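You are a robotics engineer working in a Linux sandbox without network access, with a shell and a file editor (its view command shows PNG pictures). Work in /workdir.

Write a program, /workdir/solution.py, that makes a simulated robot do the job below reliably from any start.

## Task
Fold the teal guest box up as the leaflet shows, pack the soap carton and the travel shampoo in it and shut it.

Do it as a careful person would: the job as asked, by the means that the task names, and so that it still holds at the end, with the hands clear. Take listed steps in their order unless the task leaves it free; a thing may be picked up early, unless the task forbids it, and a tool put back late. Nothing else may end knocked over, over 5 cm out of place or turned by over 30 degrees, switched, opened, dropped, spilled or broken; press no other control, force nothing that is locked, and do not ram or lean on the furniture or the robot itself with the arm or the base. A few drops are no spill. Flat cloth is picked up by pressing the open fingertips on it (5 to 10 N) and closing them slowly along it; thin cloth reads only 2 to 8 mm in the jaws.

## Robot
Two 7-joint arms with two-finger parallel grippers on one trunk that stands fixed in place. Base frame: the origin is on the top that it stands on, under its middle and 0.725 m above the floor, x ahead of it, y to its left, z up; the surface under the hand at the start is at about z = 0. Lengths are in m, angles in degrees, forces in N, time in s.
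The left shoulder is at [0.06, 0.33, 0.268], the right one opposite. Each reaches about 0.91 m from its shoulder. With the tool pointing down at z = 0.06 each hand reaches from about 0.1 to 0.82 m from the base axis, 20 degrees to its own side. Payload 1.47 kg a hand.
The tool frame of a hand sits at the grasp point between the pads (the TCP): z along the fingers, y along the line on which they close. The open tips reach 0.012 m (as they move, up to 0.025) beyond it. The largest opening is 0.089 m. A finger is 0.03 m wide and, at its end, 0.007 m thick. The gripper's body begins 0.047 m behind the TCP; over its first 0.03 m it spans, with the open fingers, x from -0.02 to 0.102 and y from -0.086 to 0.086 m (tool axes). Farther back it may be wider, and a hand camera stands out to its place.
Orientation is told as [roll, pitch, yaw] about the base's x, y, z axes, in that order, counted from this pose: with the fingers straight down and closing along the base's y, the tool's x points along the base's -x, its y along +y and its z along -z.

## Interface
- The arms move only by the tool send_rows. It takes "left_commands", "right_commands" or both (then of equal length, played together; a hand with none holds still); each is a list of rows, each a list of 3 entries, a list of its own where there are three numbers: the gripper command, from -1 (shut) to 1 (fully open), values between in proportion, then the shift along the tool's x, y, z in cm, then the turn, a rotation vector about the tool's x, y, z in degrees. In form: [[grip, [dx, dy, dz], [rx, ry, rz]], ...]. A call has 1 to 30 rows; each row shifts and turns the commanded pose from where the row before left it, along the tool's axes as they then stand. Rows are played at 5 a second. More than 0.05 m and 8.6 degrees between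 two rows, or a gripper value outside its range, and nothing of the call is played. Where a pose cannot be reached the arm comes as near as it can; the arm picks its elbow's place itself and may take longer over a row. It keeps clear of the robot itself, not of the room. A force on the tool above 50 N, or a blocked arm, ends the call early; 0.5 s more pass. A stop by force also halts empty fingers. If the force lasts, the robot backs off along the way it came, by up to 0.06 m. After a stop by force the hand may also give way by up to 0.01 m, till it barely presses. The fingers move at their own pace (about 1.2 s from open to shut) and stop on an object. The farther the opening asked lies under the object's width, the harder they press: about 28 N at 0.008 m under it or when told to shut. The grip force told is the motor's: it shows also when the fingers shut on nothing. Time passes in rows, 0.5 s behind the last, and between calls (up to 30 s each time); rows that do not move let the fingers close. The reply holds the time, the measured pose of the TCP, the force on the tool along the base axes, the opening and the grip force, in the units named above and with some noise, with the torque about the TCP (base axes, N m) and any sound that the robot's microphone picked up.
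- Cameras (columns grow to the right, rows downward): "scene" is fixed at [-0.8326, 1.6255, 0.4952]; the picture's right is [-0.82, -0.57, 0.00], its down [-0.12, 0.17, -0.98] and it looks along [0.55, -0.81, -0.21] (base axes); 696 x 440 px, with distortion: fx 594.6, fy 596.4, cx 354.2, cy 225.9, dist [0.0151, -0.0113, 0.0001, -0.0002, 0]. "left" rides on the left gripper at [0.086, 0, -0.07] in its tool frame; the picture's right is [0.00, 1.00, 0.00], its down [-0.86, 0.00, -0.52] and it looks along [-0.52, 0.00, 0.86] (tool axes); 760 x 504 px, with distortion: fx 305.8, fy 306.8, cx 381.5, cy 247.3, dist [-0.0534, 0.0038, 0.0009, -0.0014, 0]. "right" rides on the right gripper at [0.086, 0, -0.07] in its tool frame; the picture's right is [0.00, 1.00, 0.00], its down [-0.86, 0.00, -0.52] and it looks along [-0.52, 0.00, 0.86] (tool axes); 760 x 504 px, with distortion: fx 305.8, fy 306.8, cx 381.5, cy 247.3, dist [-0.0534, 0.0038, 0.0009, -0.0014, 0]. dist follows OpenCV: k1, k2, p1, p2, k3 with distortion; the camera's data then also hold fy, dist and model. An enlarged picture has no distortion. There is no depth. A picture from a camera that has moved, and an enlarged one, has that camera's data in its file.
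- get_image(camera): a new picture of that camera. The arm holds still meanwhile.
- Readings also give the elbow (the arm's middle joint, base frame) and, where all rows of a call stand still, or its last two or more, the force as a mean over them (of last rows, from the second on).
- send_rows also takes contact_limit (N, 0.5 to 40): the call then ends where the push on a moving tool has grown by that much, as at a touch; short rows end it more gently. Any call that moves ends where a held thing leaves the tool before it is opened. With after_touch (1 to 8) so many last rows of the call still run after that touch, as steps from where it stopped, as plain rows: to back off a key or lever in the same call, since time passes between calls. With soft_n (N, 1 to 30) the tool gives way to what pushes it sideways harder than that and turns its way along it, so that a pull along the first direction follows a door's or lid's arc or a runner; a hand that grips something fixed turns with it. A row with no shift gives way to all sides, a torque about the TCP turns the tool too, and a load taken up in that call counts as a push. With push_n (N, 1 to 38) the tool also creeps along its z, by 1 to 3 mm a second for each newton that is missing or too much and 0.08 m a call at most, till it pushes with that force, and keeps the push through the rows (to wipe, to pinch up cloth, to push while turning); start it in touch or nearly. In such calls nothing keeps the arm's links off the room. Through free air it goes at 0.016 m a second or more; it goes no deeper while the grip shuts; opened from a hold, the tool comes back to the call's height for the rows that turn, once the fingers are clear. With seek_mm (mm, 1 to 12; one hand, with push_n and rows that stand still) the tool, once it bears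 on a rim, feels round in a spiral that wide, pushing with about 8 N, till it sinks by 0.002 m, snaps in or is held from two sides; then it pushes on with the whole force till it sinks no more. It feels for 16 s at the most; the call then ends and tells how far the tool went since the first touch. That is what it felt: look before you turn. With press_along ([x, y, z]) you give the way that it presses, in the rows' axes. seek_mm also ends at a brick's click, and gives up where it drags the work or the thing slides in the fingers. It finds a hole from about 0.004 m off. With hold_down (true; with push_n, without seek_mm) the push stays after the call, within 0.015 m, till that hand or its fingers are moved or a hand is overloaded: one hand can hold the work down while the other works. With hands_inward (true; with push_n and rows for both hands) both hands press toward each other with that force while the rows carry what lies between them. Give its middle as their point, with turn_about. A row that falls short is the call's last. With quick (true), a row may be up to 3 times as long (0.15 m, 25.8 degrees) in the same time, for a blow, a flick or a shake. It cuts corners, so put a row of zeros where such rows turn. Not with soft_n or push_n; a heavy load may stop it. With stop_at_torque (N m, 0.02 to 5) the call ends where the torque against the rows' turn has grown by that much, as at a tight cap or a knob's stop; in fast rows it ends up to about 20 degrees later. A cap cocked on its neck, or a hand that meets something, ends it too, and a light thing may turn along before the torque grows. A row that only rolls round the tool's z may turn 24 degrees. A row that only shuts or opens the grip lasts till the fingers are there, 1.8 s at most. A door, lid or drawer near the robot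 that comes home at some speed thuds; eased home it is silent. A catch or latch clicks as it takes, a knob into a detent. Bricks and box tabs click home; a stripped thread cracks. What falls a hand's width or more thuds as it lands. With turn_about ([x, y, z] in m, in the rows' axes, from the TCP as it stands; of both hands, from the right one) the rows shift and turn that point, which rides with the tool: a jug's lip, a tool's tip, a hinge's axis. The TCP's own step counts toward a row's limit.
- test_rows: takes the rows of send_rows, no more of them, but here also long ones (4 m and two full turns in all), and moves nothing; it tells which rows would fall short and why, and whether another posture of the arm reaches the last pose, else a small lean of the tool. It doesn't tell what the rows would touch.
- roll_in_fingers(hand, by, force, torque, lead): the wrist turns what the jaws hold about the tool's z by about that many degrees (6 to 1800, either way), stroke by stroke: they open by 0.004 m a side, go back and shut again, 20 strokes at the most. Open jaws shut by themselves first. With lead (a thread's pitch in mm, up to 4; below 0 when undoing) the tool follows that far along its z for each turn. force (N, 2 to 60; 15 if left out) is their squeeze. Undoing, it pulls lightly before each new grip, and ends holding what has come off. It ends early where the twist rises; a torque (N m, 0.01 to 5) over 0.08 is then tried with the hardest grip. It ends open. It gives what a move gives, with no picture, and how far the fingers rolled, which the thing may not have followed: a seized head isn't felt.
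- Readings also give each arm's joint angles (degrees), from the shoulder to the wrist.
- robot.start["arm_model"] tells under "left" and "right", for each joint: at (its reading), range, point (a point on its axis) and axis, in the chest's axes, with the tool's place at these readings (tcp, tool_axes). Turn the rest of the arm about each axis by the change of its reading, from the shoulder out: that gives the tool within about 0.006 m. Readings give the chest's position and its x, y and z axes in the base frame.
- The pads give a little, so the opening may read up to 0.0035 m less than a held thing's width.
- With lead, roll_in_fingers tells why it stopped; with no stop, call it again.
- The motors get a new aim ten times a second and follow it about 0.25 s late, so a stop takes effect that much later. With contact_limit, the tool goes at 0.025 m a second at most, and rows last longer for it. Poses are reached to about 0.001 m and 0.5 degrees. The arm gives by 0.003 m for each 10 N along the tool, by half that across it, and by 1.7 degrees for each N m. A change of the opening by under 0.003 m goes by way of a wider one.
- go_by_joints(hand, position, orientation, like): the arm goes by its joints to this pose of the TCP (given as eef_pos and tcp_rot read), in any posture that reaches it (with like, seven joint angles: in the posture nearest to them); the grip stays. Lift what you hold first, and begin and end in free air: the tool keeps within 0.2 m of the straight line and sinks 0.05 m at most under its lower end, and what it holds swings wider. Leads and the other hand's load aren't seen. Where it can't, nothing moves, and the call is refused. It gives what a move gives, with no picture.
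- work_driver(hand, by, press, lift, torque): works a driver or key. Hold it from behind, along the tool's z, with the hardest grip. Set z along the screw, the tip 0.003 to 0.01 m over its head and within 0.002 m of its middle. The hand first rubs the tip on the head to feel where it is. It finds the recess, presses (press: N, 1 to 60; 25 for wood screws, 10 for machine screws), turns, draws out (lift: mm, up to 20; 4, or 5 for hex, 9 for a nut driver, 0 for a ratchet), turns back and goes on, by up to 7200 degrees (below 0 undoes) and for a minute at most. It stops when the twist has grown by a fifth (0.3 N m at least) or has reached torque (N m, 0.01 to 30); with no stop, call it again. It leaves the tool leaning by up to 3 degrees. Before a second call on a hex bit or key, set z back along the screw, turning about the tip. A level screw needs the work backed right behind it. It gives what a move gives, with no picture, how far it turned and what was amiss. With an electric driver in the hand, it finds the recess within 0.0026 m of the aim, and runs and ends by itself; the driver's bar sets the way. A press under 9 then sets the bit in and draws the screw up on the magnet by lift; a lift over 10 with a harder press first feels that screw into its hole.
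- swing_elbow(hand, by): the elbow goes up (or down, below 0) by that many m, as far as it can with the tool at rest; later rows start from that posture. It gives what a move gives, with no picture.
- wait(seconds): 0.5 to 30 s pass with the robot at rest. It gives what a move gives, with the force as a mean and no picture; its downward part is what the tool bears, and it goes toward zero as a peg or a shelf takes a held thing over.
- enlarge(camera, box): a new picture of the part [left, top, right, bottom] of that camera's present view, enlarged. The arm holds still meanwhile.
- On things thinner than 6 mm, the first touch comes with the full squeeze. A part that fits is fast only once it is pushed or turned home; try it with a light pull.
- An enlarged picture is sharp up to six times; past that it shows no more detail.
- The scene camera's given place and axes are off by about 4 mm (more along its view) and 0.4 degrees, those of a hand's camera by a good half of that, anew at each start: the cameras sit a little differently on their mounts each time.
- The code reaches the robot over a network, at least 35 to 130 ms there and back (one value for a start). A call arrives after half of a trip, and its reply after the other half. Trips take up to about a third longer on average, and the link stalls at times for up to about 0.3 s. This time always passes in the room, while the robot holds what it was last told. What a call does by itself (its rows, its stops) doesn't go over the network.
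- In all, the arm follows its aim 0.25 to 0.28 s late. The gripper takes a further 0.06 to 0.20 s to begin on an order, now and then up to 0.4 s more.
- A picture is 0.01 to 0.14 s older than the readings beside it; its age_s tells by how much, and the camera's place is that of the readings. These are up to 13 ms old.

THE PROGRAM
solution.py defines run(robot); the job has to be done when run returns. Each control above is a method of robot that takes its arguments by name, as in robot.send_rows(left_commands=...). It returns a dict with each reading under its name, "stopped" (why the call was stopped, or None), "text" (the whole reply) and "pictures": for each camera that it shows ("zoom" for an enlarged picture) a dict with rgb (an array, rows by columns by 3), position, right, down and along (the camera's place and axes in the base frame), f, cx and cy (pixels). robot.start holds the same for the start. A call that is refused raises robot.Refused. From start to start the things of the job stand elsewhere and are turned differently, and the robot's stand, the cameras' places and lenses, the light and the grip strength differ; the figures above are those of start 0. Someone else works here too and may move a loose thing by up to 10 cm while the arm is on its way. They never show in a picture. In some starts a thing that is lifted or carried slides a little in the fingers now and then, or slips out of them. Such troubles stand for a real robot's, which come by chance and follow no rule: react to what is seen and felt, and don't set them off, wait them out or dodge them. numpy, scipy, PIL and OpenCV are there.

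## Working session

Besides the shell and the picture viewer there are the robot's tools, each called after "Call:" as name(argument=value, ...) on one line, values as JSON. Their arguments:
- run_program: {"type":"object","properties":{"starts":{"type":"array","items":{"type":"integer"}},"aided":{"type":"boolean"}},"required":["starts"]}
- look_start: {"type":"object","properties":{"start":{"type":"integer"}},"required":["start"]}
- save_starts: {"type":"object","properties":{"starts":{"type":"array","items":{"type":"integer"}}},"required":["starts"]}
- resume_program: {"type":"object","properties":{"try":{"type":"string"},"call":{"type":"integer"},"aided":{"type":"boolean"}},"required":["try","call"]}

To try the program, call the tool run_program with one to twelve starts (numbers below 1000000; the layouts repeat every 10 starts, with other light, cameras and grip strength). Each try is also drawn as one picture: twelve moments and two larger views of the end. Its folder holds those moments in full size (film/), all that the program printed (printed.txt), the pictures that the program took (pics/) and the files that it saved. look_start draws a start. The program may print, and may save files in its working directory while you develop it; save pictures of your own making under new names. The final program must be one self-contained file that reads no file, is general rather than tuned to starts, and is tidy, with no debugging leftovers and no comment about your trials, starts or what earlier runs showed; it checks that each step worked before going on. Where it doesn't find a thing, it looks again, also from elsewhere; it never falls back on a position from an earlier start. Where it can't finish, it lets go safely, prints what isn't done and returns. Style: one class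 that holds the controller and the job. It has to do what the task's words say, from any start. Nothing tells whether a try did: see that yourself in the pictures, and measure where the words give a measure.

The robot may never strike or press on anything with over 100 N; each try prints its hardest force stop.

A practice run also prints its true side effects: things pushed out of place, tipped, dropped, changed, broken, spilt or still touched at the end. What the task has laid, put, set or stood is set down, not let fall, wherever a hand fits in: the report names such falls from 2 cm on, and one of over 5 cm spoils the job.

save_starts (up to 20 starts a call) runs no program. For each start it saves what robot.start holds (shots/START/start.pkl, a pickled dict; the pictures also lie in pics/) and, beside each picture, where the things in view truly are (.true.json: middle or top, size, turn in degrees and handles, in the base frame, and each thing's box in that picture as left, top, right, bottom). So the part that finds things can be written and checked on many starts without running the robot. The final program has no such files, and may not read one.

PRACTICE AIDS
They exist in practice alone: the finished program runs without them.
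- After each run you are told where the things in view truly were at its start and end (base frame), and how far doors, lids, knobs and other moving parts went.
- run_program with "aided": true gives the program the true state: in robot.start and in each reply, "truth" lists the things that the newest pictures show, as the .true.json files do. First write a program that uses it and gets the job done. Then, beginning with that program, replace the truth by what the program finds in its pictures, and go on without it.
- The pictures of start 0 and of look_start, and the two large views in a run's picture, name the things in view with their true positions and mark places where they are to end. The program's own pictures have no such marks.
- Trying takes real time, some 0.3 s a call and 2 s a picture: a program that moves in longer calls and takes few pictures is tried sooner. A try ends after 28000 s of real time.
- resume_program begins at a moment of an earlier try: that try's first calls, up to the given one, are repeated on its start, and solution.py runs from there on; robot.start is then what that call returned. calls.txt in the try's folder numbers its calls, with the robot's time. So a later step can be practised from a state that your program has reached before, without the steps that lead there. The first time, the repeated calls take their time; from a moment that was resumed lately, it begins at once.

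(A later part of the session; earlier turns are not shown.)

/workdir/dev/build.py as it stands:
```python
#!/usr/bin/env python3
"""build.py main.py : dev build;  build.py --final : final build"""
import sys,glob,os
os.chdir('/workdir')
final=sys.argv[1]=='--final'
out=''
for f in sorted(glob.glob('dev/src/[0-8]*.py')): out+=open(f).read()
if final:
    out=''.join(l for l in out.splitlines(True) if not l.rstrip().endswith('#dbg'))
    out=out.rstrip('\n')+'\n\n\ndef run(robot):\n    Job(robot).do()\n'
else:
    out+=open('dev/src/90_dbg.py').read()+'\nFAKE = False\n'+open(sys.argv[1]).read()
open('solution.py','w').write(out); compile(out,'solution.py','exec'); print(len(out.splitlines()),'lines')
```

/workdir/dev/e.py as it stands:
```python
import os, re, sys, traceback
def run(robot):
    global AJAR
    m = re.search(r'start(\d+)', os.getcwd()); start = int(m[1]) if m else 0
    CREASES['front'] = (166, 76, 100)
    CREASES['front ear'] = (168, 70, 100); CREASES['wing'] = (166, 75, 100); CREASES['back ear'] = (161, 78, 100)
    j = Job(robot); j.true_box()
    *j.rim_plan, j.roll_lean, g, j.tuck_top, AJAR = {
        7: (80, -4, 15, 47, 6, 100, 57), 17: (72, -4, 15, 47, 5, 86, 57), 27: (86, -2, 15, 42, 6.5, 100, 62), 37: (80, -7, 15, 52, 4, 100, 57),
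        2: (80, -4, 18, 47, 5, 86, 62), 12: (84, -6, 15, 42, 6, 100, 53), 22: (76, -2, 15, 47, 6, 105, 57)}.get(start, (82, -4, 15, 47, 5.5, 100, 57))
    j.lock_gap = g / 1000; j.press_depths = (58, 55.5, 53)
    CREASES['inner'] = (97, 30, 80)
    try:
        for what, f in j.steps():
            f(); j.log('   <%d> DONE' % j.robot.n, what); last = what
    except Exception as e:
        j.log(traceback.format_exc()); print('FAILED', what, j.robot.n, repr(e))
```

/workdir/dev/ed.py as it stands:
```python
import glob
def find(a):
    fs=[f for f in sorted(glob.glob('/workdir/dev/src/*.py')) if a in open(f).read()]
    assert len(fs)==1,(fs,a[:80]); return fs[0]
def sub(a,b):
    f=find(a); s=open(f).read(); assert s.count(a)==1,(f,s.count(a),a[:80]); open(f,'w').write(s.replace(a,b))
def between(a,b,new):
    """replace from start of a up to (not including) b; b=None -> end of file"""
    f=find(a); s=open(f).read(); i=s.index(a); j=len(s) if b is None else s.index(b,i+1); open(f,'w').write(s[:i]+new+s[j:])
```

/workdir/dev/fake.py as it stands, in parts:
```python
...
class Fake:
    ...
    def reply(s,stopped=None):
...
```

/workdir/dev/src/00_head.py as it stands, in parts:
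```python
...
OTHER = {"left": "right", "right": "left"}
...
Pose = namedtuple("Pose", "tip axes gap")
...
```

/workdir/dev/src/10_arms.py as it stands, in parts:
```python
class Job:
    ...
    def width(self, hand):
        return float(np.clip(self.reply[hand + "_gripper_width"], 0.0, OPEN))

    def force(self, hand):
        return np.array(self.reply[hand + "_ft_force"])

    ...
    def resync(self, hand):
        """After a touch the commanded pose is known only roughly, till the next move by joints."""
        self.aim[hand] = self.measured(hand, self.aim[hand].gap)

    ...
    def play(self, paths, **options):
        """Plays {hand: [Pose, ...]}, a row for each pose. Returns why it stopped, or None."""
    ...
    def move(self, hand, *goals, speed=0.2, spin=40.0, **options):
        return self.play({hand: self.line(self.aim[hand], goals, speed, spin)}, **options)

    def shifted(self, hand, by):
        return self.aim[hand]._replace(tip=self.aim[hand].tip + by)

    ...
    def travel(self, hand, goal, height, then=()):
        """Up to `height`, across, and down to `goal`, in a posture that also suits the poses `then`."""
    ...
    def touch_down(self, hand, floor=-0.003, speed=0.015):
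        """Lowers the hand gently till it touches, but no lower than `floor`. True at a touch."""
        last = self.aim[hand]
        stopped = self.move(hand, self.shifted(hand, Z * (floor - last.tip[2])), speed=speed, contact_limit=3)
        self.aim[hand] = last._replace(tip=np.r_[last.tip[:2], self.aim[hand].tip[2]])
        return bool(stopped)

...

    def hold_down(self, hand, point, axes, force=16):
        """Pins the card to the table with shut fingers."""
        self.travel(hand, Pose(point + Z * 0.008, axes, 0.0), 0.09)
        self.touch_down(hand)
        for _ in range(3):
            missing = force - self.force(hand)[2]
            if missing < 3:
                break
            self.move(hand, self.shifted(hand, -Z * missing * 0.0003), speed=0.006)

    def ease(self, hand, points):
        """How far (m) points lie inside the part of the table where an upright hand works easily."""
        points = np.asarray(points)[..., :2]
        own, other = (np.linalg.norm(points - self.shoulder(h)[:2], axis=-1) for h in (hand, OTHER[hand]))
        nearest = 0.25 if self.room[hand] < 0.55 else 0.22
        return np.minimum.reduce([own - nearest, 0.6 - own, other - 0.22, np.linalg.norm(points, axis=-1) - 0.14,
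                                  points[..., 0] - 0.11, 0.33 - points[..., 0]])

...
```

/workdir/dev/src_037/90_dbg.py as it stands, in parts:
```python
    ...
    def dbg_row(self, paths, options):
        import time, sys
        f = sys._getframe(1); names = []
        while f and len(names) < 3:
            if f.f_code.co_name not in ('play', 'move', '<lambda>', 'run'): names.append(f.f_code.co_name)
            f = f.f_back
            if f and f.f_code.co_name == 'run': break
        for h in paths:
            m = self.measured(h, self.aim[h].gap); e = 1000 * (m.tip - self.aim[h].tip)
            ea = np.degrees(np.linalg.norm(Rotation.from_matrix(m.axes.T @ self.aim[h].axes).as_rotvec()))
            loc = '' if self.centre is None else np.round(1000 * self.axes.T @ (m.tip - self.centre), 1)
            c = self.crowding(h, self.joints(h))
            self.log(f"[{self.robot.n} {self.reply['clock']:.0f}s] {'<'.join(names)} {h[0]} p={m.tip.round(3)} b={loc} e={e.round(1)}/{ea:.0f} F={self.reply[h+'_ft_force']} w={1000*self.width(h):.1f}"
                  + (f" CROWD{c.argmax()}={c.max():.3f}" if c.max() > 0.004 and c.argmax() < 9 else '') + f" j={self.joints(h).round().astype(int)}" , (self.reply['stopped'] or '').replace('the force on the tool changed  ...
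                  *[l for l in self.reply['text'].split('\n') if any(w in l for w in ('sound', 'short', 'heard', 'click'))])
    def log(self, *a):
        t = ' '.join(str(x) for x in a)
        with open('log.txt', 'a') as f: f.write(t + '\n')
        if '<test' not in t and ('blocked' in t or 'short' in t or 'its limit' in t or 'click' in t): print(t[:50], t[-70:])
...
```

```bash
cd /workdir/dev; python3 - <<'EOF'
from ed import *
between('    def hold_down','    def ease','''    def hold_down(self, hand, point, axes, force=18):
        """Pins the card to the table with shut fingers; the push stays till the hand is moved."""
        self.travel(hand, Pose(point + Z * 0.008, axes, 0.0), 0.09)
        self.touch_down(hand)
        self.move(hand, self.shifted(hand, -Z * 0.0035), speed=0.008)
        for _ in range(3):
            if not self.play({hand: [self.aim[hand]] * 5}, push_n=force, hold_down=True):
                break
        self.resync(hand)

''')
sub('''            self.log(f"[{self.robot.n} {self.reply['clock']:.0f}s]''','''            o = OTHER[h]; fo = self.force(o); fo = f" O={fo.round().astype(int)}" if len(paths) == 1 and np.linalg.norm(fo) > 2.5 else ''
            self.log(f"[{self.robot.n} {self.reply['clock']:.0f}s]''')
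sub('''w={1000*self.width(h):.1f}"
''','''w={1000*self.width(h):.1f}" + fo
''')
EOF
cd /workdir; python3 - <<'EOF'
s=open('/workdir/dev/e.py').read()
s=s.replace("        j.log(traceback.format_exc());","        j.log(traceback.format_exc());")
open('/workdir/dev/e.py','w').write(s)
EOF
python3 dev/build.py dev/e.py; TH=0.02 python3 dev/fake.py 7 | head -5
```

```text
1333 lines
LOCK 1
LOCK -1
== 7 t= 19 38 81 146 326 427 492 565 609 calls 312
   <pick soap right 1 30 <carry left 0.0088 4 <pick soap right 1 0 <pick shampoo left 1 -15 <pick shampoo left 1 0 drags 0
     sweep_front_ear<crease_front_ears hands -dist -0.013
```

Call:
run_program(starts=[7,17,27,37,2,12,22,1,11,4,6], aided=true)

```text
start 7: the program ran to its end; ended at 721 s after 475 calls; force stops 0; side effects: guestbox on the floor; gb soap on the floor; picture: runs/039_start7/film.png
truly, at the start (base frame, m): teal guest box middle [0.161, -0.031, 0.001], turned 97.0 degrees; soap carton middle [0.205, -0.251, 0.014], turned 101.0 degrees; teal guest box inside top [0.157, -0.031, 0.002], turned 97.0 degrees; travel shampoo middle [0.242, 0.413, 0.011], turned 156.0 degrees; teal guest box left front ear middle [0.26, -0.134, 0.001], turned to -0.0 degrees (shut 90.0, open 0.0); teal guest box right front ear middle [0.233, 0.093, 0.001], turned to -0.0 degrees (shut 90.0, open 0.0); teal guest box front wall middle [0.248, -0.021, 0.001], turned to 0.0 degrees (shut 90.0, open 0.0); teal guest box left wall top middle [0.178, -0.181, 0.001], turned to -0.0 degrees (shut 90.0, open 0.0); teal guest box left outer wall middle [0.175, -0.15, 0.001], turned to 0.0 degrees (shut 90.0, open 0.0); teal guest box left inner wall middle [0.182, -0.212, 0.001], turned to -0.0 degrees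 (shut 90.0, open 0.0); teal guest box right inner wall middle [0.14, 0.15, 0.001], turned to -0.0 degrees (shut 90.0, open 0.0); teal guest box right wall top middle [0.144, 0.119, 0.001], turned to -0.0 degrees (shut 90.0, open 0.0); teal guest box right outer wall middle [0.147, 0.088, 0.001], turned to -0.0 degrees (shut 90.0, open 0.0); teal guest box left back ear middle [0.089, -0.154, 0.001], turned to -0.0 degrees (shut 90.0, open 0.0)
truly, at the end (base frame, m): soap carton middle [0.616, 0.029, -0.713], turned -6.0 degrees; travel shampoo middle [0.384, 0.099, -0.706], turned -172.0 degrees
truly, parts that move: teal guest box left front ear turns from 90 (shut) to 0 (open) degrees: -0 at the start, -48.5 to 167.6 on the way, 89.5 at the end; teal guest box right front ear turns from 90 (shut) to 0 (open) degrees: -0 at the start, -48.5 to 166 on the way, 89.5 at the end; teal guest box front wall turns from 90 (shut) to 0 (open) degrees: 0 at the start, 0 to 156.5 on the way, 85.7 at the end; teal guest box left wall top turns from 90 (shut) to 0 (open) degrees: -0 at the start, -3.5 to 93.7 on the way, 87.3 at the end; teal guest box left outer wall turns from 90 (shut) to 0 (open) degrees: 0 at the start, 0 to 90.8 on the way, 89.5 at the end; teal guest box left inner wall turns from 90 (shut) to 0 (open) degrees: -0 at the start, -0 to 103.3 on the way, 92 at the end; teal guest box right inner wall turns from 90 (shut) to 0 (open) degrees: -0 at the start, -0 to 114.8 on the way, 85 at the end; teal guest box right wall top turns from 90 (shut) to 0 (open) degrees: -0 at the start, -3.2 to 94.4 on the way, 94.3 at the end
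LOCK by pull 1
LOCK -1
[338 517s] press_rims<set_up_walls l p=[0.291 0.08 1.6 j=[ -2 -14  51 154  18  36 123]  heard: click, click, click, click
[338 517s] press_rims<set_up_walls r p=[ 0.29  -0. 1.7 j=[  1 -14  48 155  18  36 122]  heard: click, click, click, click

start 17: the program ran to its end; ended at 383 s after 233 calls; force stops 3, the hardest at 50 N; side effects: guestbox left back ear is still touched; guestbox right inner is still touched; picture: runs/039_start17/film.png
truly, at the start (base frame, m): teal guest box middle [0.161, -0.031, 0.001], turned 97.0 degrees; soap carton middle [0.205, -0.251, 0.014], turned 101.0 degrees; teal guest box inside top [0.157, -0.031, 0.002], turned 97.0 degrees; travel shampoo middle [0.242, 0.413, 0.011], turned 156.0 degrees; teal guest box left front ear middle [0.26, -0.134, 0.001], turned to -0.0 degrees (shut 90.0, open 0.0); teal guest box front wall middle [0.248, -0.021, 0.001], turned to 0.0 degrees (shut 90.0, open 0.0); teal guest box left outer wall middle [0.175, -0.15, 0.001], turned to 0.0 degrees (shut 90.0, open 0.0); teal guest box left wall top middle [0.178, -0.181, 0.001], turned to -0.0 degrees (shut 90.0, open 0.0); teal guest box left inner wall middle [0.182, -0.212, 0.001], turned to -0.0 degrees (shut 90.0, open 0.0); teal guest box right front ear middle [0.233, 0.093, 0.001], turned to -0.0 degrees (shut 90.0, open 0.0); teal guest box right inner wall middle [0.14, 0.15, 0.001], turned to -0.0 degrees (shut 90.0, open 0.0); teal guest box left back ear middle [0.089, -0.154, 0.001], turned to -0.0 degrees (shut 90.0, open 0.0); teal guest box right wall top middle [0.144, 0.119, 0.001], turned to -0.0 degrees (shut 90.0, open 0.0); teal guest box right outer wall middle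 [0.147, 0.088, 0.001], turned to -0.0 degrees (shut 90.0, open 0.0); teal guest box back wall middle [0.074, -0.041, 0.001], turned to -0.0 degrees (shut 90.0, open 0.0)
truly, at the end (base frame, m): teal guest box middle [0.286, -0.001, 0.001], turned 91.0 degrees; soap carton middle [0.289, -0.365, 0.012], turned 90.0 degrees; teal guest box inside top [0.282, -0.001, 0.002], turned 91.0 degrees; travel shampoo middle [0.242, 0.413, 0.011], turned 156.0 degrees; teal guest box left back ear middle [0.254, -0.09, 0.03], turned to 89.6 degrees (shut 90.0, open 0.0); teal guest box left outer wall middle [0.289, -0.119, 0.01], turned to 17.4 degrees (shut 90.0, open 0.0); teal guest box left front ear middle [0.325, -0.09, 0.032], turned to 86.0 degrees (shut 90.0, open 0.0); teal guest box left wall top middle [0.289, -0.149, 0.019], turned to 1.3 degrees (shut 90.0, open 0.0); teal guest box right inner wall middle [0.282, 0.161, 0.029], turned to 69.7 degrees (shut 90.0, open 0.0); teal guest box left inner wall middle [0.289, -0.16, 0.047], turned to 53.8 degrees (shut 90.0, open 0.0); teal guest box right front ear middle [0.321, 0.091, 0.032], turned to 85.3 degrees (shut 90.0, open 0.0); teal guest box right back ear middle [0.25, 0.089, 0.03], turned to 85.1 degrees (shut 90.0, open 0.0); teal guest box left lid wing middle [0.185, -0.107, 0.1], turned to 1.0 degrees (shut 90.0, open 0.0); teal guest box right wall top middle [0.283, 0.151, 0.001], turned to 2.4 degrees (shut 90.0, open 0.0); teal guest box right outer wall middle [0.283, 0.119, 0.001], turned to 0.3 degrees (shut 90.0, open 0.0); teal guest box back wall middle [0.226, -0.002, 0.03], turned to 87.5 degrees (shut 90.0, open 0.0)
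truly, parts that move: teal guest box left front ear turns from 90 (shut) to 0 (open) degrees: -0 at the start, -56.6 to 169.4 on the way, 86 at the end; teal guest box front wall turns from 90 (shut) to 0 (open) degrees: 0 at the start, 0 to 158.7 on the way, 81.8 at the end; teal guest box left outer wall turns from 90 (shut) to 0 (open) degrees: 0 at the start, -0.1 to 73 on the way, 17.4 at the end; teal guest box left wall top turns from 90 (shut) to 0 (open) degrees: -0 at the start, -2.4 to 12.2 on the way, 1.3 at the end; teal guest box left inner wall turns from 90 (shut) to 0 (open) degrees: -0 at the start, -0 to 107.1 on the way, 53.8 at the end; teal guest box right front ear turns from 90 (shut) to 0 (open) degrees: -0 at the start, -56.6 to 169.2 on the way, 85.3 at the end; teal guest box right inner wall turns from 90 (shut) to 0 (open) degrees: -0 at the start, -0 to 107.3 on the way, 69.7 at the end; teal guest box left back ear turns from 90 (shut) to 0 (open) degrees: -0 at the start, -0 to 162.2 on the way, 89.6 at the end
[148 241s] crease_rim<crease_side_flaps l p=[0.288 4] row 1 (right hand): the force on the tool passed its limit at 50 N 
[207 331s] crease_rim<crease_side_flaps r p=[ 0.29 33] row 1 (left hand): the force on the tool passed its limit at 50 N 
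[233 383s] travel<roll_side<set_up_walls l p=[0.28 5] row 27 (left hand): the force on the tool passed its limit at 50 N 
FAILED set up and lock the walls 233 Failed('the left arm did not get where it was sent')

start 27: the program ran to its end; ended at 684 s after 437 calls; force stops 0; side effects: guestbox on the floor; gb soap on the floor; picture: runs/039_start27/film.png
truly, at the start (base frame, m): teal guest box middle [0.161, -0.031, 0.001], turned 97.0 degrees; soap carton middle [0.205, -0.251, 0.014], turned 101.0 degrees; teal guest box inside top [0.157, -0.031, 0.002], turned 97.0 degrees; travel shampoo middle [0.242, 0.413, 0.011], turned 156.0 degrees; teal guest box left front ear middle [0.26, -0.134, 0.001], turned to -0.0 degrees (shut 90.0, open 0.0); teal guest box right front ear middle [0.233, 0.093, 0.001], turned to -0.0 degrees (shut 90.0, open 0.0); teal guest box front wall middle [0.248, -0.021, 0.001], turned to 0.0 degrees (shut 90.0, open 0.0); teal guest box left wall top middle [0.178, -0.181, 0.001], turned to -0.0 degrees (shut 90.0, open 0.0); teal guest box left outer wall middle [0.175, -0.15, 0.001], turned to 0.0 degrees (shut 90.0, open 0.0); teal guest box left inner wall middle [0.182, -0.212, 0.001], turned to -0.0 degrees (shut 90.0, open 0.0); teal guest box right wall top middle [0.144, 0.119, 0.001], turned to -0.0 degrees (shut 90.0, open 0.0); teal guest box right outer wall middle [0.147, 0.088, 0.001], turned to -0.0 degrees (shut 90.0, open 0.0); teal guest box right inner wall middle [0.14, 0.15, 0.001], turned to -0.0 degrees (shut 90.0, open 0.0); teal guest box left back ear middle [0.089, -0.154, 0.001], turned to -0.0 degrees (shut 90.0, open 0.0); teal guest box right back ear middle [0.063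, 0.073, 0.001], turned to -0.0 degrees (shut 90.0, open 0.0)
truly, at the end (base frame, m): teal guest box middle [0.532, -0.063, -0.633], turned 49.0 degrees; soap carton middle [0.684, 0.06, -0.713], turned -30.0 degrees; teal guest box inside top [0.53, -0.06, -0.633], turned 49.0 degrees; travel shampoo middle [0.577, -0.027, -0.707], turned -48.0 degrees
truly, parts that move: teal guest box left front ear turns from 90 (shut) to 0 (open) degrees: -0 at the start, -57.9 to 168.4 on the way, 89.5 at the end; teal guest box right front ear turns from 90 (shut) to 0 (open) degrees: -0 at the start, -57.9 to 169.6 on the way, 89.5 at the end; teal guest box front wall turns from 90 (shut) to 0 (open) degrees: 0 at the start, 0 to 158.9 on the way, 85.2 at the end; teal guest box left wall top turns from 90 (shut) to 0 (open) degrees: -0 at the start, -3.3 to 94.7 on the way, 88.3 at the end; teal guest box left outer wall turns from 90 (shut) to 0 (open) degrees: 0 at the start, -0.1 to 90.5 on the way, 89.5 at the end; teal guest box left inner wall turns from 90 (shut) to 0 (open) degrees: -0 at the start, -0 to 106.5 on the way, 91 at the end; teal guest box right wall top turns from 90 (shut) to 0 (open) degrees: -0 at the start, -3.3 to 96.4 on the way, 87.9 at the end; teal guest box right outer wall turns from 90 (shut) to 0 (open) degrees: -0 at the start, -0.1 to 90.5 on the way, 89.5 at the end
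LOCK 1
LOCK -1
[306 482s] press_rims<set_up_walls l p=[0.293 0.08 0.7 j=[  1 -14  47 155  18  36 123]  heard: click, click, click, click
[306 482s] press_rims<set_up_walls r p=[ 0.292 -0. 9.4 j=[ -3 -16  52 155  21  37 121]  heard: click, click, click, click

start 37: the program ran to its end; ended at 666 s after 438 calls; force stops 0; side effects: guestbox on the floor; gb soap on the floor; picture: runs/039_start37/film.png
truly, at the start (base frame, m): teal guest box middle [0.161, -0.031, 0.001], turned 97.0 degrees; soap carton middle [0.205, -0.251, 0.014], turned 101.0 degrees; teal guest box inside top [0.157, -0.031, 0.002], turned 97.0 degrees; travel shampoo middle [0.242, 0.413, 0.011], turned 156.0 degrees; teal guest box left front ear middle [0.26, -0.134, 0.001], turned to -0.0 degrees (shut 90.0, open 0.0); teal guest box front wall middle [0.248, -0.021, 0.001], turned to 0.0 degrees (shut 90.0, open 0.0); teal guest box left inner wall middle [0.182, -0.212, 0.001], turned to -0.0 degrees (shut 90.0, open 0.0); teal guest box left wall top middle [0.178, -0.181, 0.001], turned to -0.0 degrees (shut 90.0, open 0.0); teal guest box left outer wall middle [0.175, -0.15, 0.001], turned to 0.0 degrees (shut 90.0, open 0.0); teal guest box right front ear middle [0.233, 0.093, 0.001], turned to -0.0 degrees (shut 90.0, open 0.0); teal guest box right inner wall middle [0.14, 0.15, 0.001], turned to -0.0 degrees (shut 90.0, open 0.0); teal guest box left back ear middle [0.089, -0.154, 0.001], turned to -0.0 degrees (shut 90.0, open 0.0); teal guest box right outer wall middle [0.147, 0.088, 0.001], turned to -0.0 degrees (shut 90.0, open 0.0)
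truly, at the end (base frame, m): soap carton middle [0.504, 0.015, -0.709], turned -53.0 degrees
truly, parts that move: teal guest box left front ear turns from 90 (shut) to 0 (open) degrees: -0 at the start, -61.9 to 169.4 on the way, 89.5 at the end; teal guest box front wall turns from 90 (shut) to 0 (open) degrees: 0 at the start, 0 to 160.1 on the way, 84.9 at the end; teal guest box left inner wall turns from 90 (shut) to 0 (open) degrees: -0 at the start, -0 to 106.7 on the way, 91.9 at the end; teal guest box left wall top turns from 90 (shut) to 0 (open) degrees: -0 at the start, -3.3 to 93.5 on the way, 87.4 at the end; teal guest box left outer wall turns from 90 (shut) to 0 (open) degrees: 0 at the start, 0 to 90.4 on the way, 89.5 at the end; teal guest box right front ear turns from 90 (shut) to 0 (open) degrees: -0 at the start, -61.9 to 168.4 on the way, 89.5 at the end; teal guest box right inner wall turns from 90 (shut) to 0 (open) degrees: -0 at the start, -0 to 106.7 on the way, 87.3 at the end; teal guest box left back ear turns from 90 (shut) to 0 (open) degrees: -0 at the start, -0 to 161.8 on the way, 89.5 at the end
LOCK 1
LOCK -1
[309 470s] press_rims<set_up_walls l p=[0.293 0.08 1.9 j=[  1 -14  47 155  18  36 123]  heard: click, click, click, click
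[309 470s] press_rims<set_up_walls r p=[ 0.293 -0. 2.1 j=[  2 -13  46 154  16  36 124]  heard: click, click, click, click

start 2: the program ran to its end; ended at 504 s after 317 calls; force stops 0; side effects: guestbox right side is still touched; guestbox right inner is still touched; guestbox left side is still touched; guestbox left roll is still touched; guestbox left inner is still touched; picture: runs/039_start2/film.png
truly, at the start (base frame, m): teal guest box middle [0.145, 0.098, 0.001], turned 108.0 degrees; soap carton middle [0.165, -0.169, 0.012], turned -92.0 degrees; teal guest box inside top [0.141, 0.097, 0.002], turned 108.0 degrees; travel shampoo middle [0.163, 0.458, 0.011], turned -7.0 degrees; teal guest box left front ear middle [0.262, 0.016, 0.001], turned to -0.0 degrees (shut 90.0, open 0.0); teal guest box front wall middle [0.227, 0.125, 0.001], turned to 0.0 degrees (shut 90.0, open 0.0); teal guest box left outer wall middle [0.182, -0.016, 0.001], turned to -0.0 degrees (shut 90.0, open 0.0); teal guest box left wall top middle [0.191, -0.046, 0.001], turned to -0.0 degrees (shut 90.0, open 0.0); teal guest box left inner wall middle [0.201, -0.075, 0.001], turned to 0.0 degrees (shut 90.0, open 0.0); teal guest box right front ear middle [0.191, 0.233, 0.001], turned to -0.0 degrees (shut 90.0, open 0.0); teal guest box right outer wall middle [0.107, 0.212, 0.001], turned to -0.0 degrees (shut 90.0, open 0.0); teal guest box left back ear middle [0.098, -0.037, 0.001], turned to 0.0 degrees (shut 90.0, open 0.0)
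truly, at the end (base frame, m): teal guest box middle [0.296, 0.029, 0.001], turned 89.0 degrees; soap carton middle [0.289, -0.345, 0.012], turned 90.0 degrees; teal guest box inside top [0.292, 0.029, 0.002], turned 89.0 degrees; travel shampoo middle [0.163, 0.458, 0.011], turned -7.0 degrees; teal guest box right inner wall middle [0.298, 0.115, 0.031], turned to 89.2 degrees (shut 90.0, open 0.0); teal guest box right outer wall middle [0.298, 0.12, 0.031], turned to 89.5 degrees (shut 90.0, open 0.0); teal guest box left outer wall middle [0.294, -0.07, 0.029], turned to 74.4 degrees (shut 90.0, open 0.0); teal guest box right wall top middle [0.298, 0.117, 0.06], turned to 91.2 degrees (shut 90.0, open 0.0); teal guest box left inner wall middle [0.294, -0.049, 0.063], turned to -80.2 degrees (shut 90.0, open 0.0); teal guest box left wall top middle [0.294, -0.077, 0.055], turned to 164.2 degrees (shut 90.0, open 0.0); teal guest box right back ear middle [0.262, 0.118, 0.031], turned to 89.5 degrees (shut 90.0, open 0.0); teal guest box left front ear middle [0.329, -0.061, 0.03], turned to 89.5 degrees (shut 90.0, open 0.0); teal guest box right front ear middle [0.332, 0.116, 0.031], turned to 89.5 degrees (shut 90.0, open 0.0); teal guest box left back ear middle [0.259, -0.058, 0.031], turned to 91.5 degrees (shut 90.0, open 0.0); teal guest box front wall middle [0.356, 0.027, 0.03], turned to 85.8 degrees (shut 90.0, open 0.0); teal guest box back wall middle [0.235, 0.03, 0.03], turned to 84.9 degrees (shut 90.0, open 0.0)
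truly, parts that move: teal guest box left front ear turns from 90 (shut) to 0 (open) degrees: -0 at the start, -57.1 to 169 on the way, 89.5 at the end; teal guest box front wall turns from 90 (shut) to 0 (open) degrees: 0 at the start, 0 to 158.6 on the way, 85.8 at the end; teal guest box left outer wall turns from 90 (shut) to 0 (open) degrees: -0 at the start, -0.3 to 88.2 on the way, 74.4 at the end; teal guest box left wall top turns from 90 (shut) to 0 (open) degrees: -0 at the start, -3.3 to 170 on the way, 164.2 at the end; teal guest box left inner wall turns from 90 (shut) to 0 (open) degrees: 0 at the start, -104.1 to 79.1 on the way, -80.2 at the end; teal guest box right front ear turns from 90 (shut) to 0 (open) degrees: -0 at the start, -57.1 to 170.2 on the way, 89.5 at the end; teal guest box right outer wall turns from 90 (shut) to 0 (open) degrees: -0 at the start, -0.3 to 90.4 on the way, 89.5 at the end; teal guest box left back ear turns from 90 (shut) to 0 (open) degrees: 0 at the start, 0 to 160.4 on the way, 91.5 at the end
[274 458s] set_gap<locked<lock_trials l p=[0.297 0 0.6, -0.9] w=25.9 j=[ 30  -4  13 160   2  25  40]  heard: click, click
LOCK 1
NO LOCK
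FAILED set up and lock the walls 317 GiveUp('no lock')

start 12: the program ran to its end; ended at 802 s after 507 calls; force stops 2, the hardest at 53 N; side effects: none; picture: runs/039_start12/film.png
truly, at the start (base frame, m): teal guest box middle [0.145, 0.098, 0.001], turned 108.0 degrees; soap carton middle [0.165, -0.169, 0.012], turned -92.0 degrees; travel shampoo middle [0.163, 0.458, 0.011], turned -7.0 degrees; teal guest box left front ear middle [0.262, 0.016, 0.001], turned to -0.0 degrees (shut 90.0, open 0.0); teal guest box front wall middle [0.227, 0.125, 0.001], turned to 0.0 degrees (shut 90.0, open 0.0); teal guest box left inner wall middle [0.201, -0.075, 0.001], turned to 0.0 degrees (shut 90.0, open 0.0); teal guest box left wall top middle [0.191, -0.046, 0.001], turned to -0.0 degrees (shut 90.0, open 0.0); teal guest box left outer wall middle [0.182, -0.016, 0.001], turned to -0.0 degrees (shut 90.0, open 0.0); teal guest box right front ear middle [0.191, 0.233, 0.001], turned to -0.0 degrees (shut 90.0, open 0.0); teal guest box left back ear middle [0.098, -0.037, 0.001], turned to 0.0 degrees (shut 90.0, open 0.0)
truly, at the end (base frame, m): teal guest box middle [0.279, 0.05, 0.001], turned 54.0 degrees; soap carton middle [0.257, 0.023, 0.014], turned -35.0 degrees; teal guest box inside top [0.275, 0.053, 0.002], turned 54.0 degrees; travel shampoo middle [0.297, 0.079, 0.013], turned -35.0 degrees; teal guest box tuck flap middle [0.314, 0.025, 0.147], turned to 14.6 degrees (shut 90.0, open 0.0); teal guest box lid middle [0.261, 0.063, 0.097], turned to 53.8 degrees (shut 90.0, open 0.0); teal guest box right lid wing middle [0.323, 0.121, 0.082], turned to 87.8 degrees (shut 90.0, open 0.0); teal guest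 box left wall top middle [0.227, -0.022, 0.059], turned to 87.7 degrees (shut 90.0, open 0.0); teal guest box right wall top middle [0.331, 0.122, 0.059], turned to 88.0 degrees (shut 90.0, open 0.0); teal guest box front wall middle [0.328, 0.015, 0.03], turned to 85.1 degrees (shut 90.0, open 0.0); teal guest box left front ear middle [0.255, -0.042, 0.031], turned to 89.5 degrees (shut 90.0, open 0.0); teal guest box left inner wall middle [0.229, -0.019, 0.031], turned to 91.6 degrees (shut 90.0, open 0.0); teal guest box right front ear middle [0.359, 0.102, 0.031], turned to 89.5 degrees (shut 90.0, open 0.0); teal guest box right inner wall middle [0.329, 0.12, 0.031], turned to 91.2 degrees (shut 90.0, open 0.0); teal guest box left outer wall middle [0.226, -0.024, 0.03], turned to 89.5 degrees (shut 90.0, open 0.0); teal guest box back wall middle [0.229, 0.086, 0.03], turned to 84.2 degrees (shut 90.0, open 0.0)
truly, parts that move: teal guest box left front ear turns from 90 (shut) to 0 (open) degrees: -0 at the start, -64.6 to 169.9 on the way, 89.5 at the end; teal guest box front wall turns from 90 (shut) to 0 (open) degrees: 0 at the start, 0 to 159.9 on the way, 85.1 at the end; teal guest box left inner wall turns from 90 (shut) to 0 (open) degrees: 0 at the start, 0 to 102.3 on the way, 91.6 at the end; teal guest box left wall top turns from 90 (shut) to 0 (open) degrees: -0 at the start, -3.5 to 91.9 on the way, 87.7 at the end; teal guest box left outer wall turns from 90 (shut) to 0 (open) degrees: -0 at the start, -0 to 90.5 on the way, 89.5 at the end; teal guest box right front ear turns from 90 (shut) to 0 (open) degrees: -0 at the start, -64.6 to 169.5 on the way, 89.5 at the end; teal guest box left back ear turns from 90 (shut) to 0 (open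) degrees: 0 at the start, 0 to 159.8 on the way, 89.5 at the end; teal guest box left lid wing turns from 90 (shut) to 0 (open) degrees: 0 at the start, 0 to 164.4 on the way, 87.8 at the end
[47 79s] touch_down<lever<fold_flap l p=[ 0.282  0 59] row 3 (left hand): the force on the tool passed its limit at 50 N 
[167 273s] press_against<lever<fold_flap l p=[0.20 5] row 1 (right hand): the force on the tool passed its limit at 53 N 
LOCK 1
LOCK -1
[369 592s] press_rims<set_up_walls l p=[0.292 0.11 1.2 j=[ 18 -14  26 158  11  35 125]  heard: click, click, click, click
[369 592s] press_rims<set_up_walls r p=[ 0.293 -0. 0.4 j=[ 18  -7  32 152   7  35 134]  heard: click, click, click, click

start 22: the program ran to its end; ended at 501 s after 309 calls; force stops 2, the hardest at 50 N; side effects: guestbox right side is still touched; guestbox left inner is still touched; picture: runs/039_start22/film.png
truly, at the start (base frame, m): teal guest box middle [0.145, 0.098, 0.001], turned 108.0 degrees; soap carton middle [0.165, -0.169, 0.012], turned -92.0 degrees; teal guest box inside top [0.141, 0.097, 0.002], turned 108.0 degrees; travel shampoo middle [0.163, 0.458, 0.011], turned -7.0 degrees; teal guest box left front ear middle [0.262, 0.016, 0.001], turned to -0.0 degrees (shut 90.0, open 0.0); teal guest box front wall middle [0.227, 0.125, 0.001], turned to 0.0 degrees (shut 90.0, open 0.0); teal guest box left inner wall middle [0.201, -0.075, 0.001], turned to 0.0 degrees (shut 90.0, open 0.0); teal guest box left wall top middle [0.191, -0.046, 0.001], turned to -0.0 degrees (shut 90.0, open 0.0); teal guest box left outer wall middle [0.182, -0.016, 0.001], turned to -0.0 degrees (shut 90.0, open 0.0); teal guest box right front ear middle [0.191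, 0.233, 0.001], turned to -0.0 degrees (shut 90.0, open 0.0)
truly, at the end (base frame, m): teal guest box middle [0.296, 0.051, 0.001], turned 91.0 degrees; teal guest box inside top [0.292, 0.051, 0.002], turned 91.0 degrees; travel shampoo middle [0.163, 0.458, 0.011], turned -7.0 degrees; teal guest box right inner wall middle [0.295, 0.137, 0.03], turned to 90.3 degrees (shut 90.0, open 0.0); teal guest box right outer wall middle [0.295, 0.142, 0.03], turned to 90.4 degrees (shut 90.0, open 0.0); teal guest box right wall top middle [0.295, 0.139, 0.059], turned to 90.0 degrees (shut 90.0, open 0.0); teal guest box left inner wall middle [0.297, -0.113, 0.027], turned to 72.2 degrees (shut 90.0, open 0.0); teal guest box right back ear middle [0.262, 0.139, 0.029], turned to 90.1 degrees (shut 90.0, open 0.0); teal guest box right front ear middle [0.33, 0.14, 0.031], turned to 90.1 degrees (shut 90.0, open 0.0); teal guest box left wall top middle [0.297, -0.1, 0.001], turned to -3.1 degrees (shut 90.0, open 0.0); teal guest box left outer wall middle [0.297, -0.069, 0.001], turned to -0.0 degrees (shut 90.0, open 0.0); teal guest box left back ear middle [0.263, -0.04, 0.029], turned to 84.7 degrees (shut 90.0, open 0.0); teal guest box left front ear middle [0.332, -0.038, 0.031], turned to 86.7 degrees (shut 90.0, open 0.0); teal guest box back wall middle [0.237, 0.051, 0.03], turned to 88.9 degrees (shut 90.0, open 0.0); teal guest box front wall middle [0.357, 0.052, 0.03], turned to 84.6 degrees (shut 90.0, open 0.0); teal guest box left lid wing middle [0.201, -0.054, 0.106], turned to 1.0 degrees (shut 90.0, open 0.0)
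truly, parts that move: teal guest box left front ear turns from 90 (shut) to 0 (open) degrees: -0 at the start, -54.5 to 170.1 on the way, 86.7 at the end; teal guest box front wall turns from 90 (shut) to 0 (open) degrees: 0 at the start, 0 to 158 on the way, 84.6 at the end; teal guest box left inner wall turns from 90 (shut) to 0 (open) degrees: 0 at the start, 0 to 108.6 on the way, 72.2 at the end; teal guest box left wall top turns from 90 (shut) to 0 (open) degrees: -0 at the start, -3.1 to 14.5 on the way, -3.1 at the end; teal guest box left outer wall turns from 90 (shut) to 0 (open) degrees: -0 at the start, -0.2 to 76 on the way, -0 at the end; teal guest box right front ear turns from 90 (shut) to 0 (open) degrees: -0 at the start, -54.5 to 171 on the way, 90.1 at the end; teal guest box left back ear turns from 90 (shut) to 0 (open) degrees: 0 at the start, 0 to 160.9 on the way, 84.7 at the end; teal guest box left lid wing turns from 90 (shut) to 0 (open) degrees: 0 at the start, 0 to 1.3 on the way, 1 at the end
[209 351s] touch_down<lever<fold_flap r p=[ 0.295  4] row 3 (right hand): the force on the tool passed its limit at 50 N 
[260 422s] crease_rim<crease_side_flaps r p=[ 0.29 50] row 6 (left hand): the force on the tool passed its limit at 50 N 
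[300 488s] roll_side<set_up_walls l p=[0.293 0.137  -2.2, 2.7] w=6.4 j=[ 26  -7  15 163   4  24  36]  heard: click, click
LOCK 1
FAILED set up and lock the walls 309 Failed('the right arm did not get where it was sent')

start 1: the program ran to its end; ended at 512 s after 332 calls; force stops 1, the hardest at 50 N; side effects: guestbox right side is still touched; guestbox right inner is still touched; picture: runs/039_start1/film.png
truly, at the start (base frame, m): teal guest box middle [0.199, 0.208, 0.001], turned 73.0 degrees; soap carton middle [0.16, -0.071, 0.012], turned 161.0 degrees; teal guest box inside top [0.195, 0.209, 0.002], turned 73.0 degrees; travel shampoo middle [0.102, 0.669, 0.011], turned 112.0 degrees; teal guest box front wall middle [0.282, 0.182, 0.001], turned to 0.0 degrees (shut 90.0, open 0.0); teal guest box left front ear middle [0.246, 0.074, 0.001], turned to -0.0 degrees (shut 90.0, open 0.0); teal guest box right front ear middle [0.315, 0.292, 0.001], turned to -0.0 degrees (shut 90.0, open 0.0); teal guest box left outer wall middle [0.163, 0.094, 0.001], turned to -0.0 degrees (shut 90.0, open 0.0); teal guest box left wall top middle [0.153, 0.064, 0.001], turned to 0.0 degrees (shut 90.0, open 0.0); teal guest box left inner wall middle [0.144, 0.034, 0.001], turned to 0.0 degrees (shut 90.0, open 0.0); teal guest box right outer wall middle [0.234, 0.323, 0.001], turned to -0.0 degrees (shut 90.0, open 0.0); teal guest box right wall top middle [0.244, 0.353, 0.001], turned to 0.0 degrees (shut 90.0, open 0.0)
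truly, at the end (base frame, m): teal guest box middle [0.294, 0.036, 0.001], turned 90.0 degrees; soap carton middle [0.183, 0.526, 0.012], turned -90.0 degrees; teal guest box inside top [0.29, 0.036, 0.002], turned 90.0 degrees; teal guest box right inner wall middle [0.294, 0.122, 0.031], turned to 101.1 degrees (shut 90.0, open 0.0); teal guest box right outer wall middle [0.294, 0.126, 0.03], turned to 89.6 degrees (shut 90.0, open 0.0); teal guest box right wall top middle [0.294, 0.124, 0.06], turned to 79.2 degrees (shut 90.0, open 0.0); teal guest box right back ear middle [0.258, 0.124, 0.031], turned to 89.5 degrees (shut 90.0, open 0.0); teal guest box left back ear middle [0.257, -0.056, 0.031], turned to 83.9 degrees (shut 90.0, open 0.0); teal guest box left front ear middle [0.329, -0.054, 0.031], turned to 87.3 degrees (shut 90.0, open 0.0); teal guest box right front ear middle [0.329, 0.124, 0.031], turned to 89.5 degrees (shut 90.0, open 0.0); teal guest box left outer wall middle [0.293, -0.084, 0.007], turned to 12.2 degrees (shut 90.0, open 0.0); teal guest box left wall top middle [0.293, -0.114, 0.014], turned to 0.6 degrees (shut 90.0, open 0.0); teal guest box left inner wall middle [0.293, -0.12, 0.043], turned to 71.3 degrees (shut 90.0, open 0.0); teal guest box back wall middle [0.232, 0.036, 0.03], turned to 83.5 degrees (shut 90.0, open 0.0); teal guest box front wall middle [0.355, 0.035, 0.03], turned to 84.1 degrees (shut 90.0, open 0.0); teal guest box left lid wing middle [0.187, -0.069, 0.101], turned to 0.9 degrees (shut 90.0, open 0.0)
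truly, parts that move: teal guest box front wall turns from 90 (shut) to 0 (open) degrees: 0 at the start, 0 to 159.9 on the way, 84.1 at the end; teal guest box left front ear turns from 90 (shut) to 0 (open) degrees: -0 at the start, -61.5 to 169.1 on the way, 87.3 at the end; teal guest box right front ear turns from 90 (shut) to 0 (open) degrees: -0 at the start, -61.5 to 167.6 on the way, 89.5 at the end; teal guest box left outer wall turns from 90 (shut) to 0 (open) degrees: -0 at the start, -0.1 to 82 on the way, 12.2 at the end; teal guest box left wall top turns from 90 (shut) to 0 (open) degrees: 0 at the start, -3.5 to 12.3 on the way, 0.6 at the end; teal guest box left inner wall turns from 90 (shut) to 0 (open) degrees: 0 at the start, 0 to 127.9 on the way, 71.3 at the end; teal guest box right outer wall turns from 90 (shut) to 0 (open) degrees: -0 at the start, -0.2 to 89.8 on the way, 89.6 at the end; teal guest box right wall top turns from 90 (shut) to 0 (open) degrees: 0 at the start, -3.3 to 97.6 on the way, 79.2 at the end
[241 388s] crease_rim<crease_side_flaps r p=[ 0.29 4] row 6 (right hand): the force on the tool passed its limit at 50 N 
LOCK 1
NO LOCK
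FAILED set up and lock the walls 332 GiveUp('no lock')

start 11: the program ran to its end; ended at 499 s after 324 calls; force stops 3, the hardest at 54 N; side effects: guestbox left back ear is still touched; picture: runs/039_start11/film.png
truly, at the start (base frame, m): teal guest box middle [0.199, 0.208, 0.001], turned 73.0 degrees; soap carton middle [0.16, -0.071, 0.012], turned 161.0 degrees; teal guest box inside top [0.195, 0.209, 0.002], turned 73.0 degrees; travel shampoo middle [0.101, 0.669, 0.011], turned 112.0 degrees; teal guest box left front ear middle [0.246, 0.074, 0.001], turned to -0.0 degrees (shut 90.0, open 0.0); teal guest box front wall middle [0.282, 0.182, 0.001], turned to 0.0 degrees (shut 90.0, open 0.0); teal guest box right front ear middle [0.315, 0.292, 0.001], turned to -0.0 degrees (shut 90.0, open 0.0); teal guest box left outer wall middle [0.163, 0.094, 0.001], turned to -0.0 degrees (shut 90.0, open 0.0); teal guest box left wall top middle [0.153, 0.064, 0.001], turned to 0.0 degrees (shut 90.0, open 0.0); teal guest box left inner wall middle [0.144, 0.034, 0.001], turned to 0.0 degrees (shut 90.0, open 0.0)
truly, at the end (base frame, m): teal guest box middle [0.288, 0.03, 0.001], turned 90.0 degrees; soap carton middle [0.183, 0.524, 0.012], turned -90.0 degrees; teal guest box inside top [0.284, 0.03, 0.003], turned 90.0 degrees; travel shampoo middle [0.101, 0.669, 0.011], turned 112.0 degrees; teal guest box left back ear middle [0.255, -0.058, 0.03], turned to 89.5 degrees (shut 90.0, open 0.0); teal guest box right back ear middle [0.255, 0.123, 0.03], turned to 81.4 degrees (shut 90.0, open 0.0); teal guest box right front ear middle [0.327, 0.121, 0.033], turned to 85.1 degrees (shut 90.0, open 0.0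); teal guest box right outer wall middle [0.289, 0.149, 0.009], turned to 14.7 degrees (shut 90.0, open 0.0); teal guest box left outer wall middle [0.288, -0.088, 0.011], turned to 18.8 degrees (shut 90.0, open 0.0); teal guest box left front ear middle [0.326, -0.059, 0.033], turned to 87.1 degrees (shut 90.0, open 0.0); teal guest box right wall top middle [0.289, 0.18, 0.017], turned to 0.5 degrees (shut 90.0, open 0.0); teal guest box right inner wall middle [0.289, 0.184, 0.046], turned to 71.0 degrees (shut 90.0, open 0.0); teal guest box left wall top middle [0.288, -0.118, 0.021], turned to 1.2 degrees (shut 90.0, open 0.0); teal guest box left inner wall middle [0.288, -0.128, 0.049], turned to 52.7 degrees (shut 90.0, open 0.0); teal guest box left lid wing middle [0.188, -0.074, 0.104], turned to 1.0 degrees (shut 90.0, open 0.0); teal guest box back wall middle [0.229, 0.031, 0.031], turned to 88.4 degrees (shut 90.0, open 0.0)
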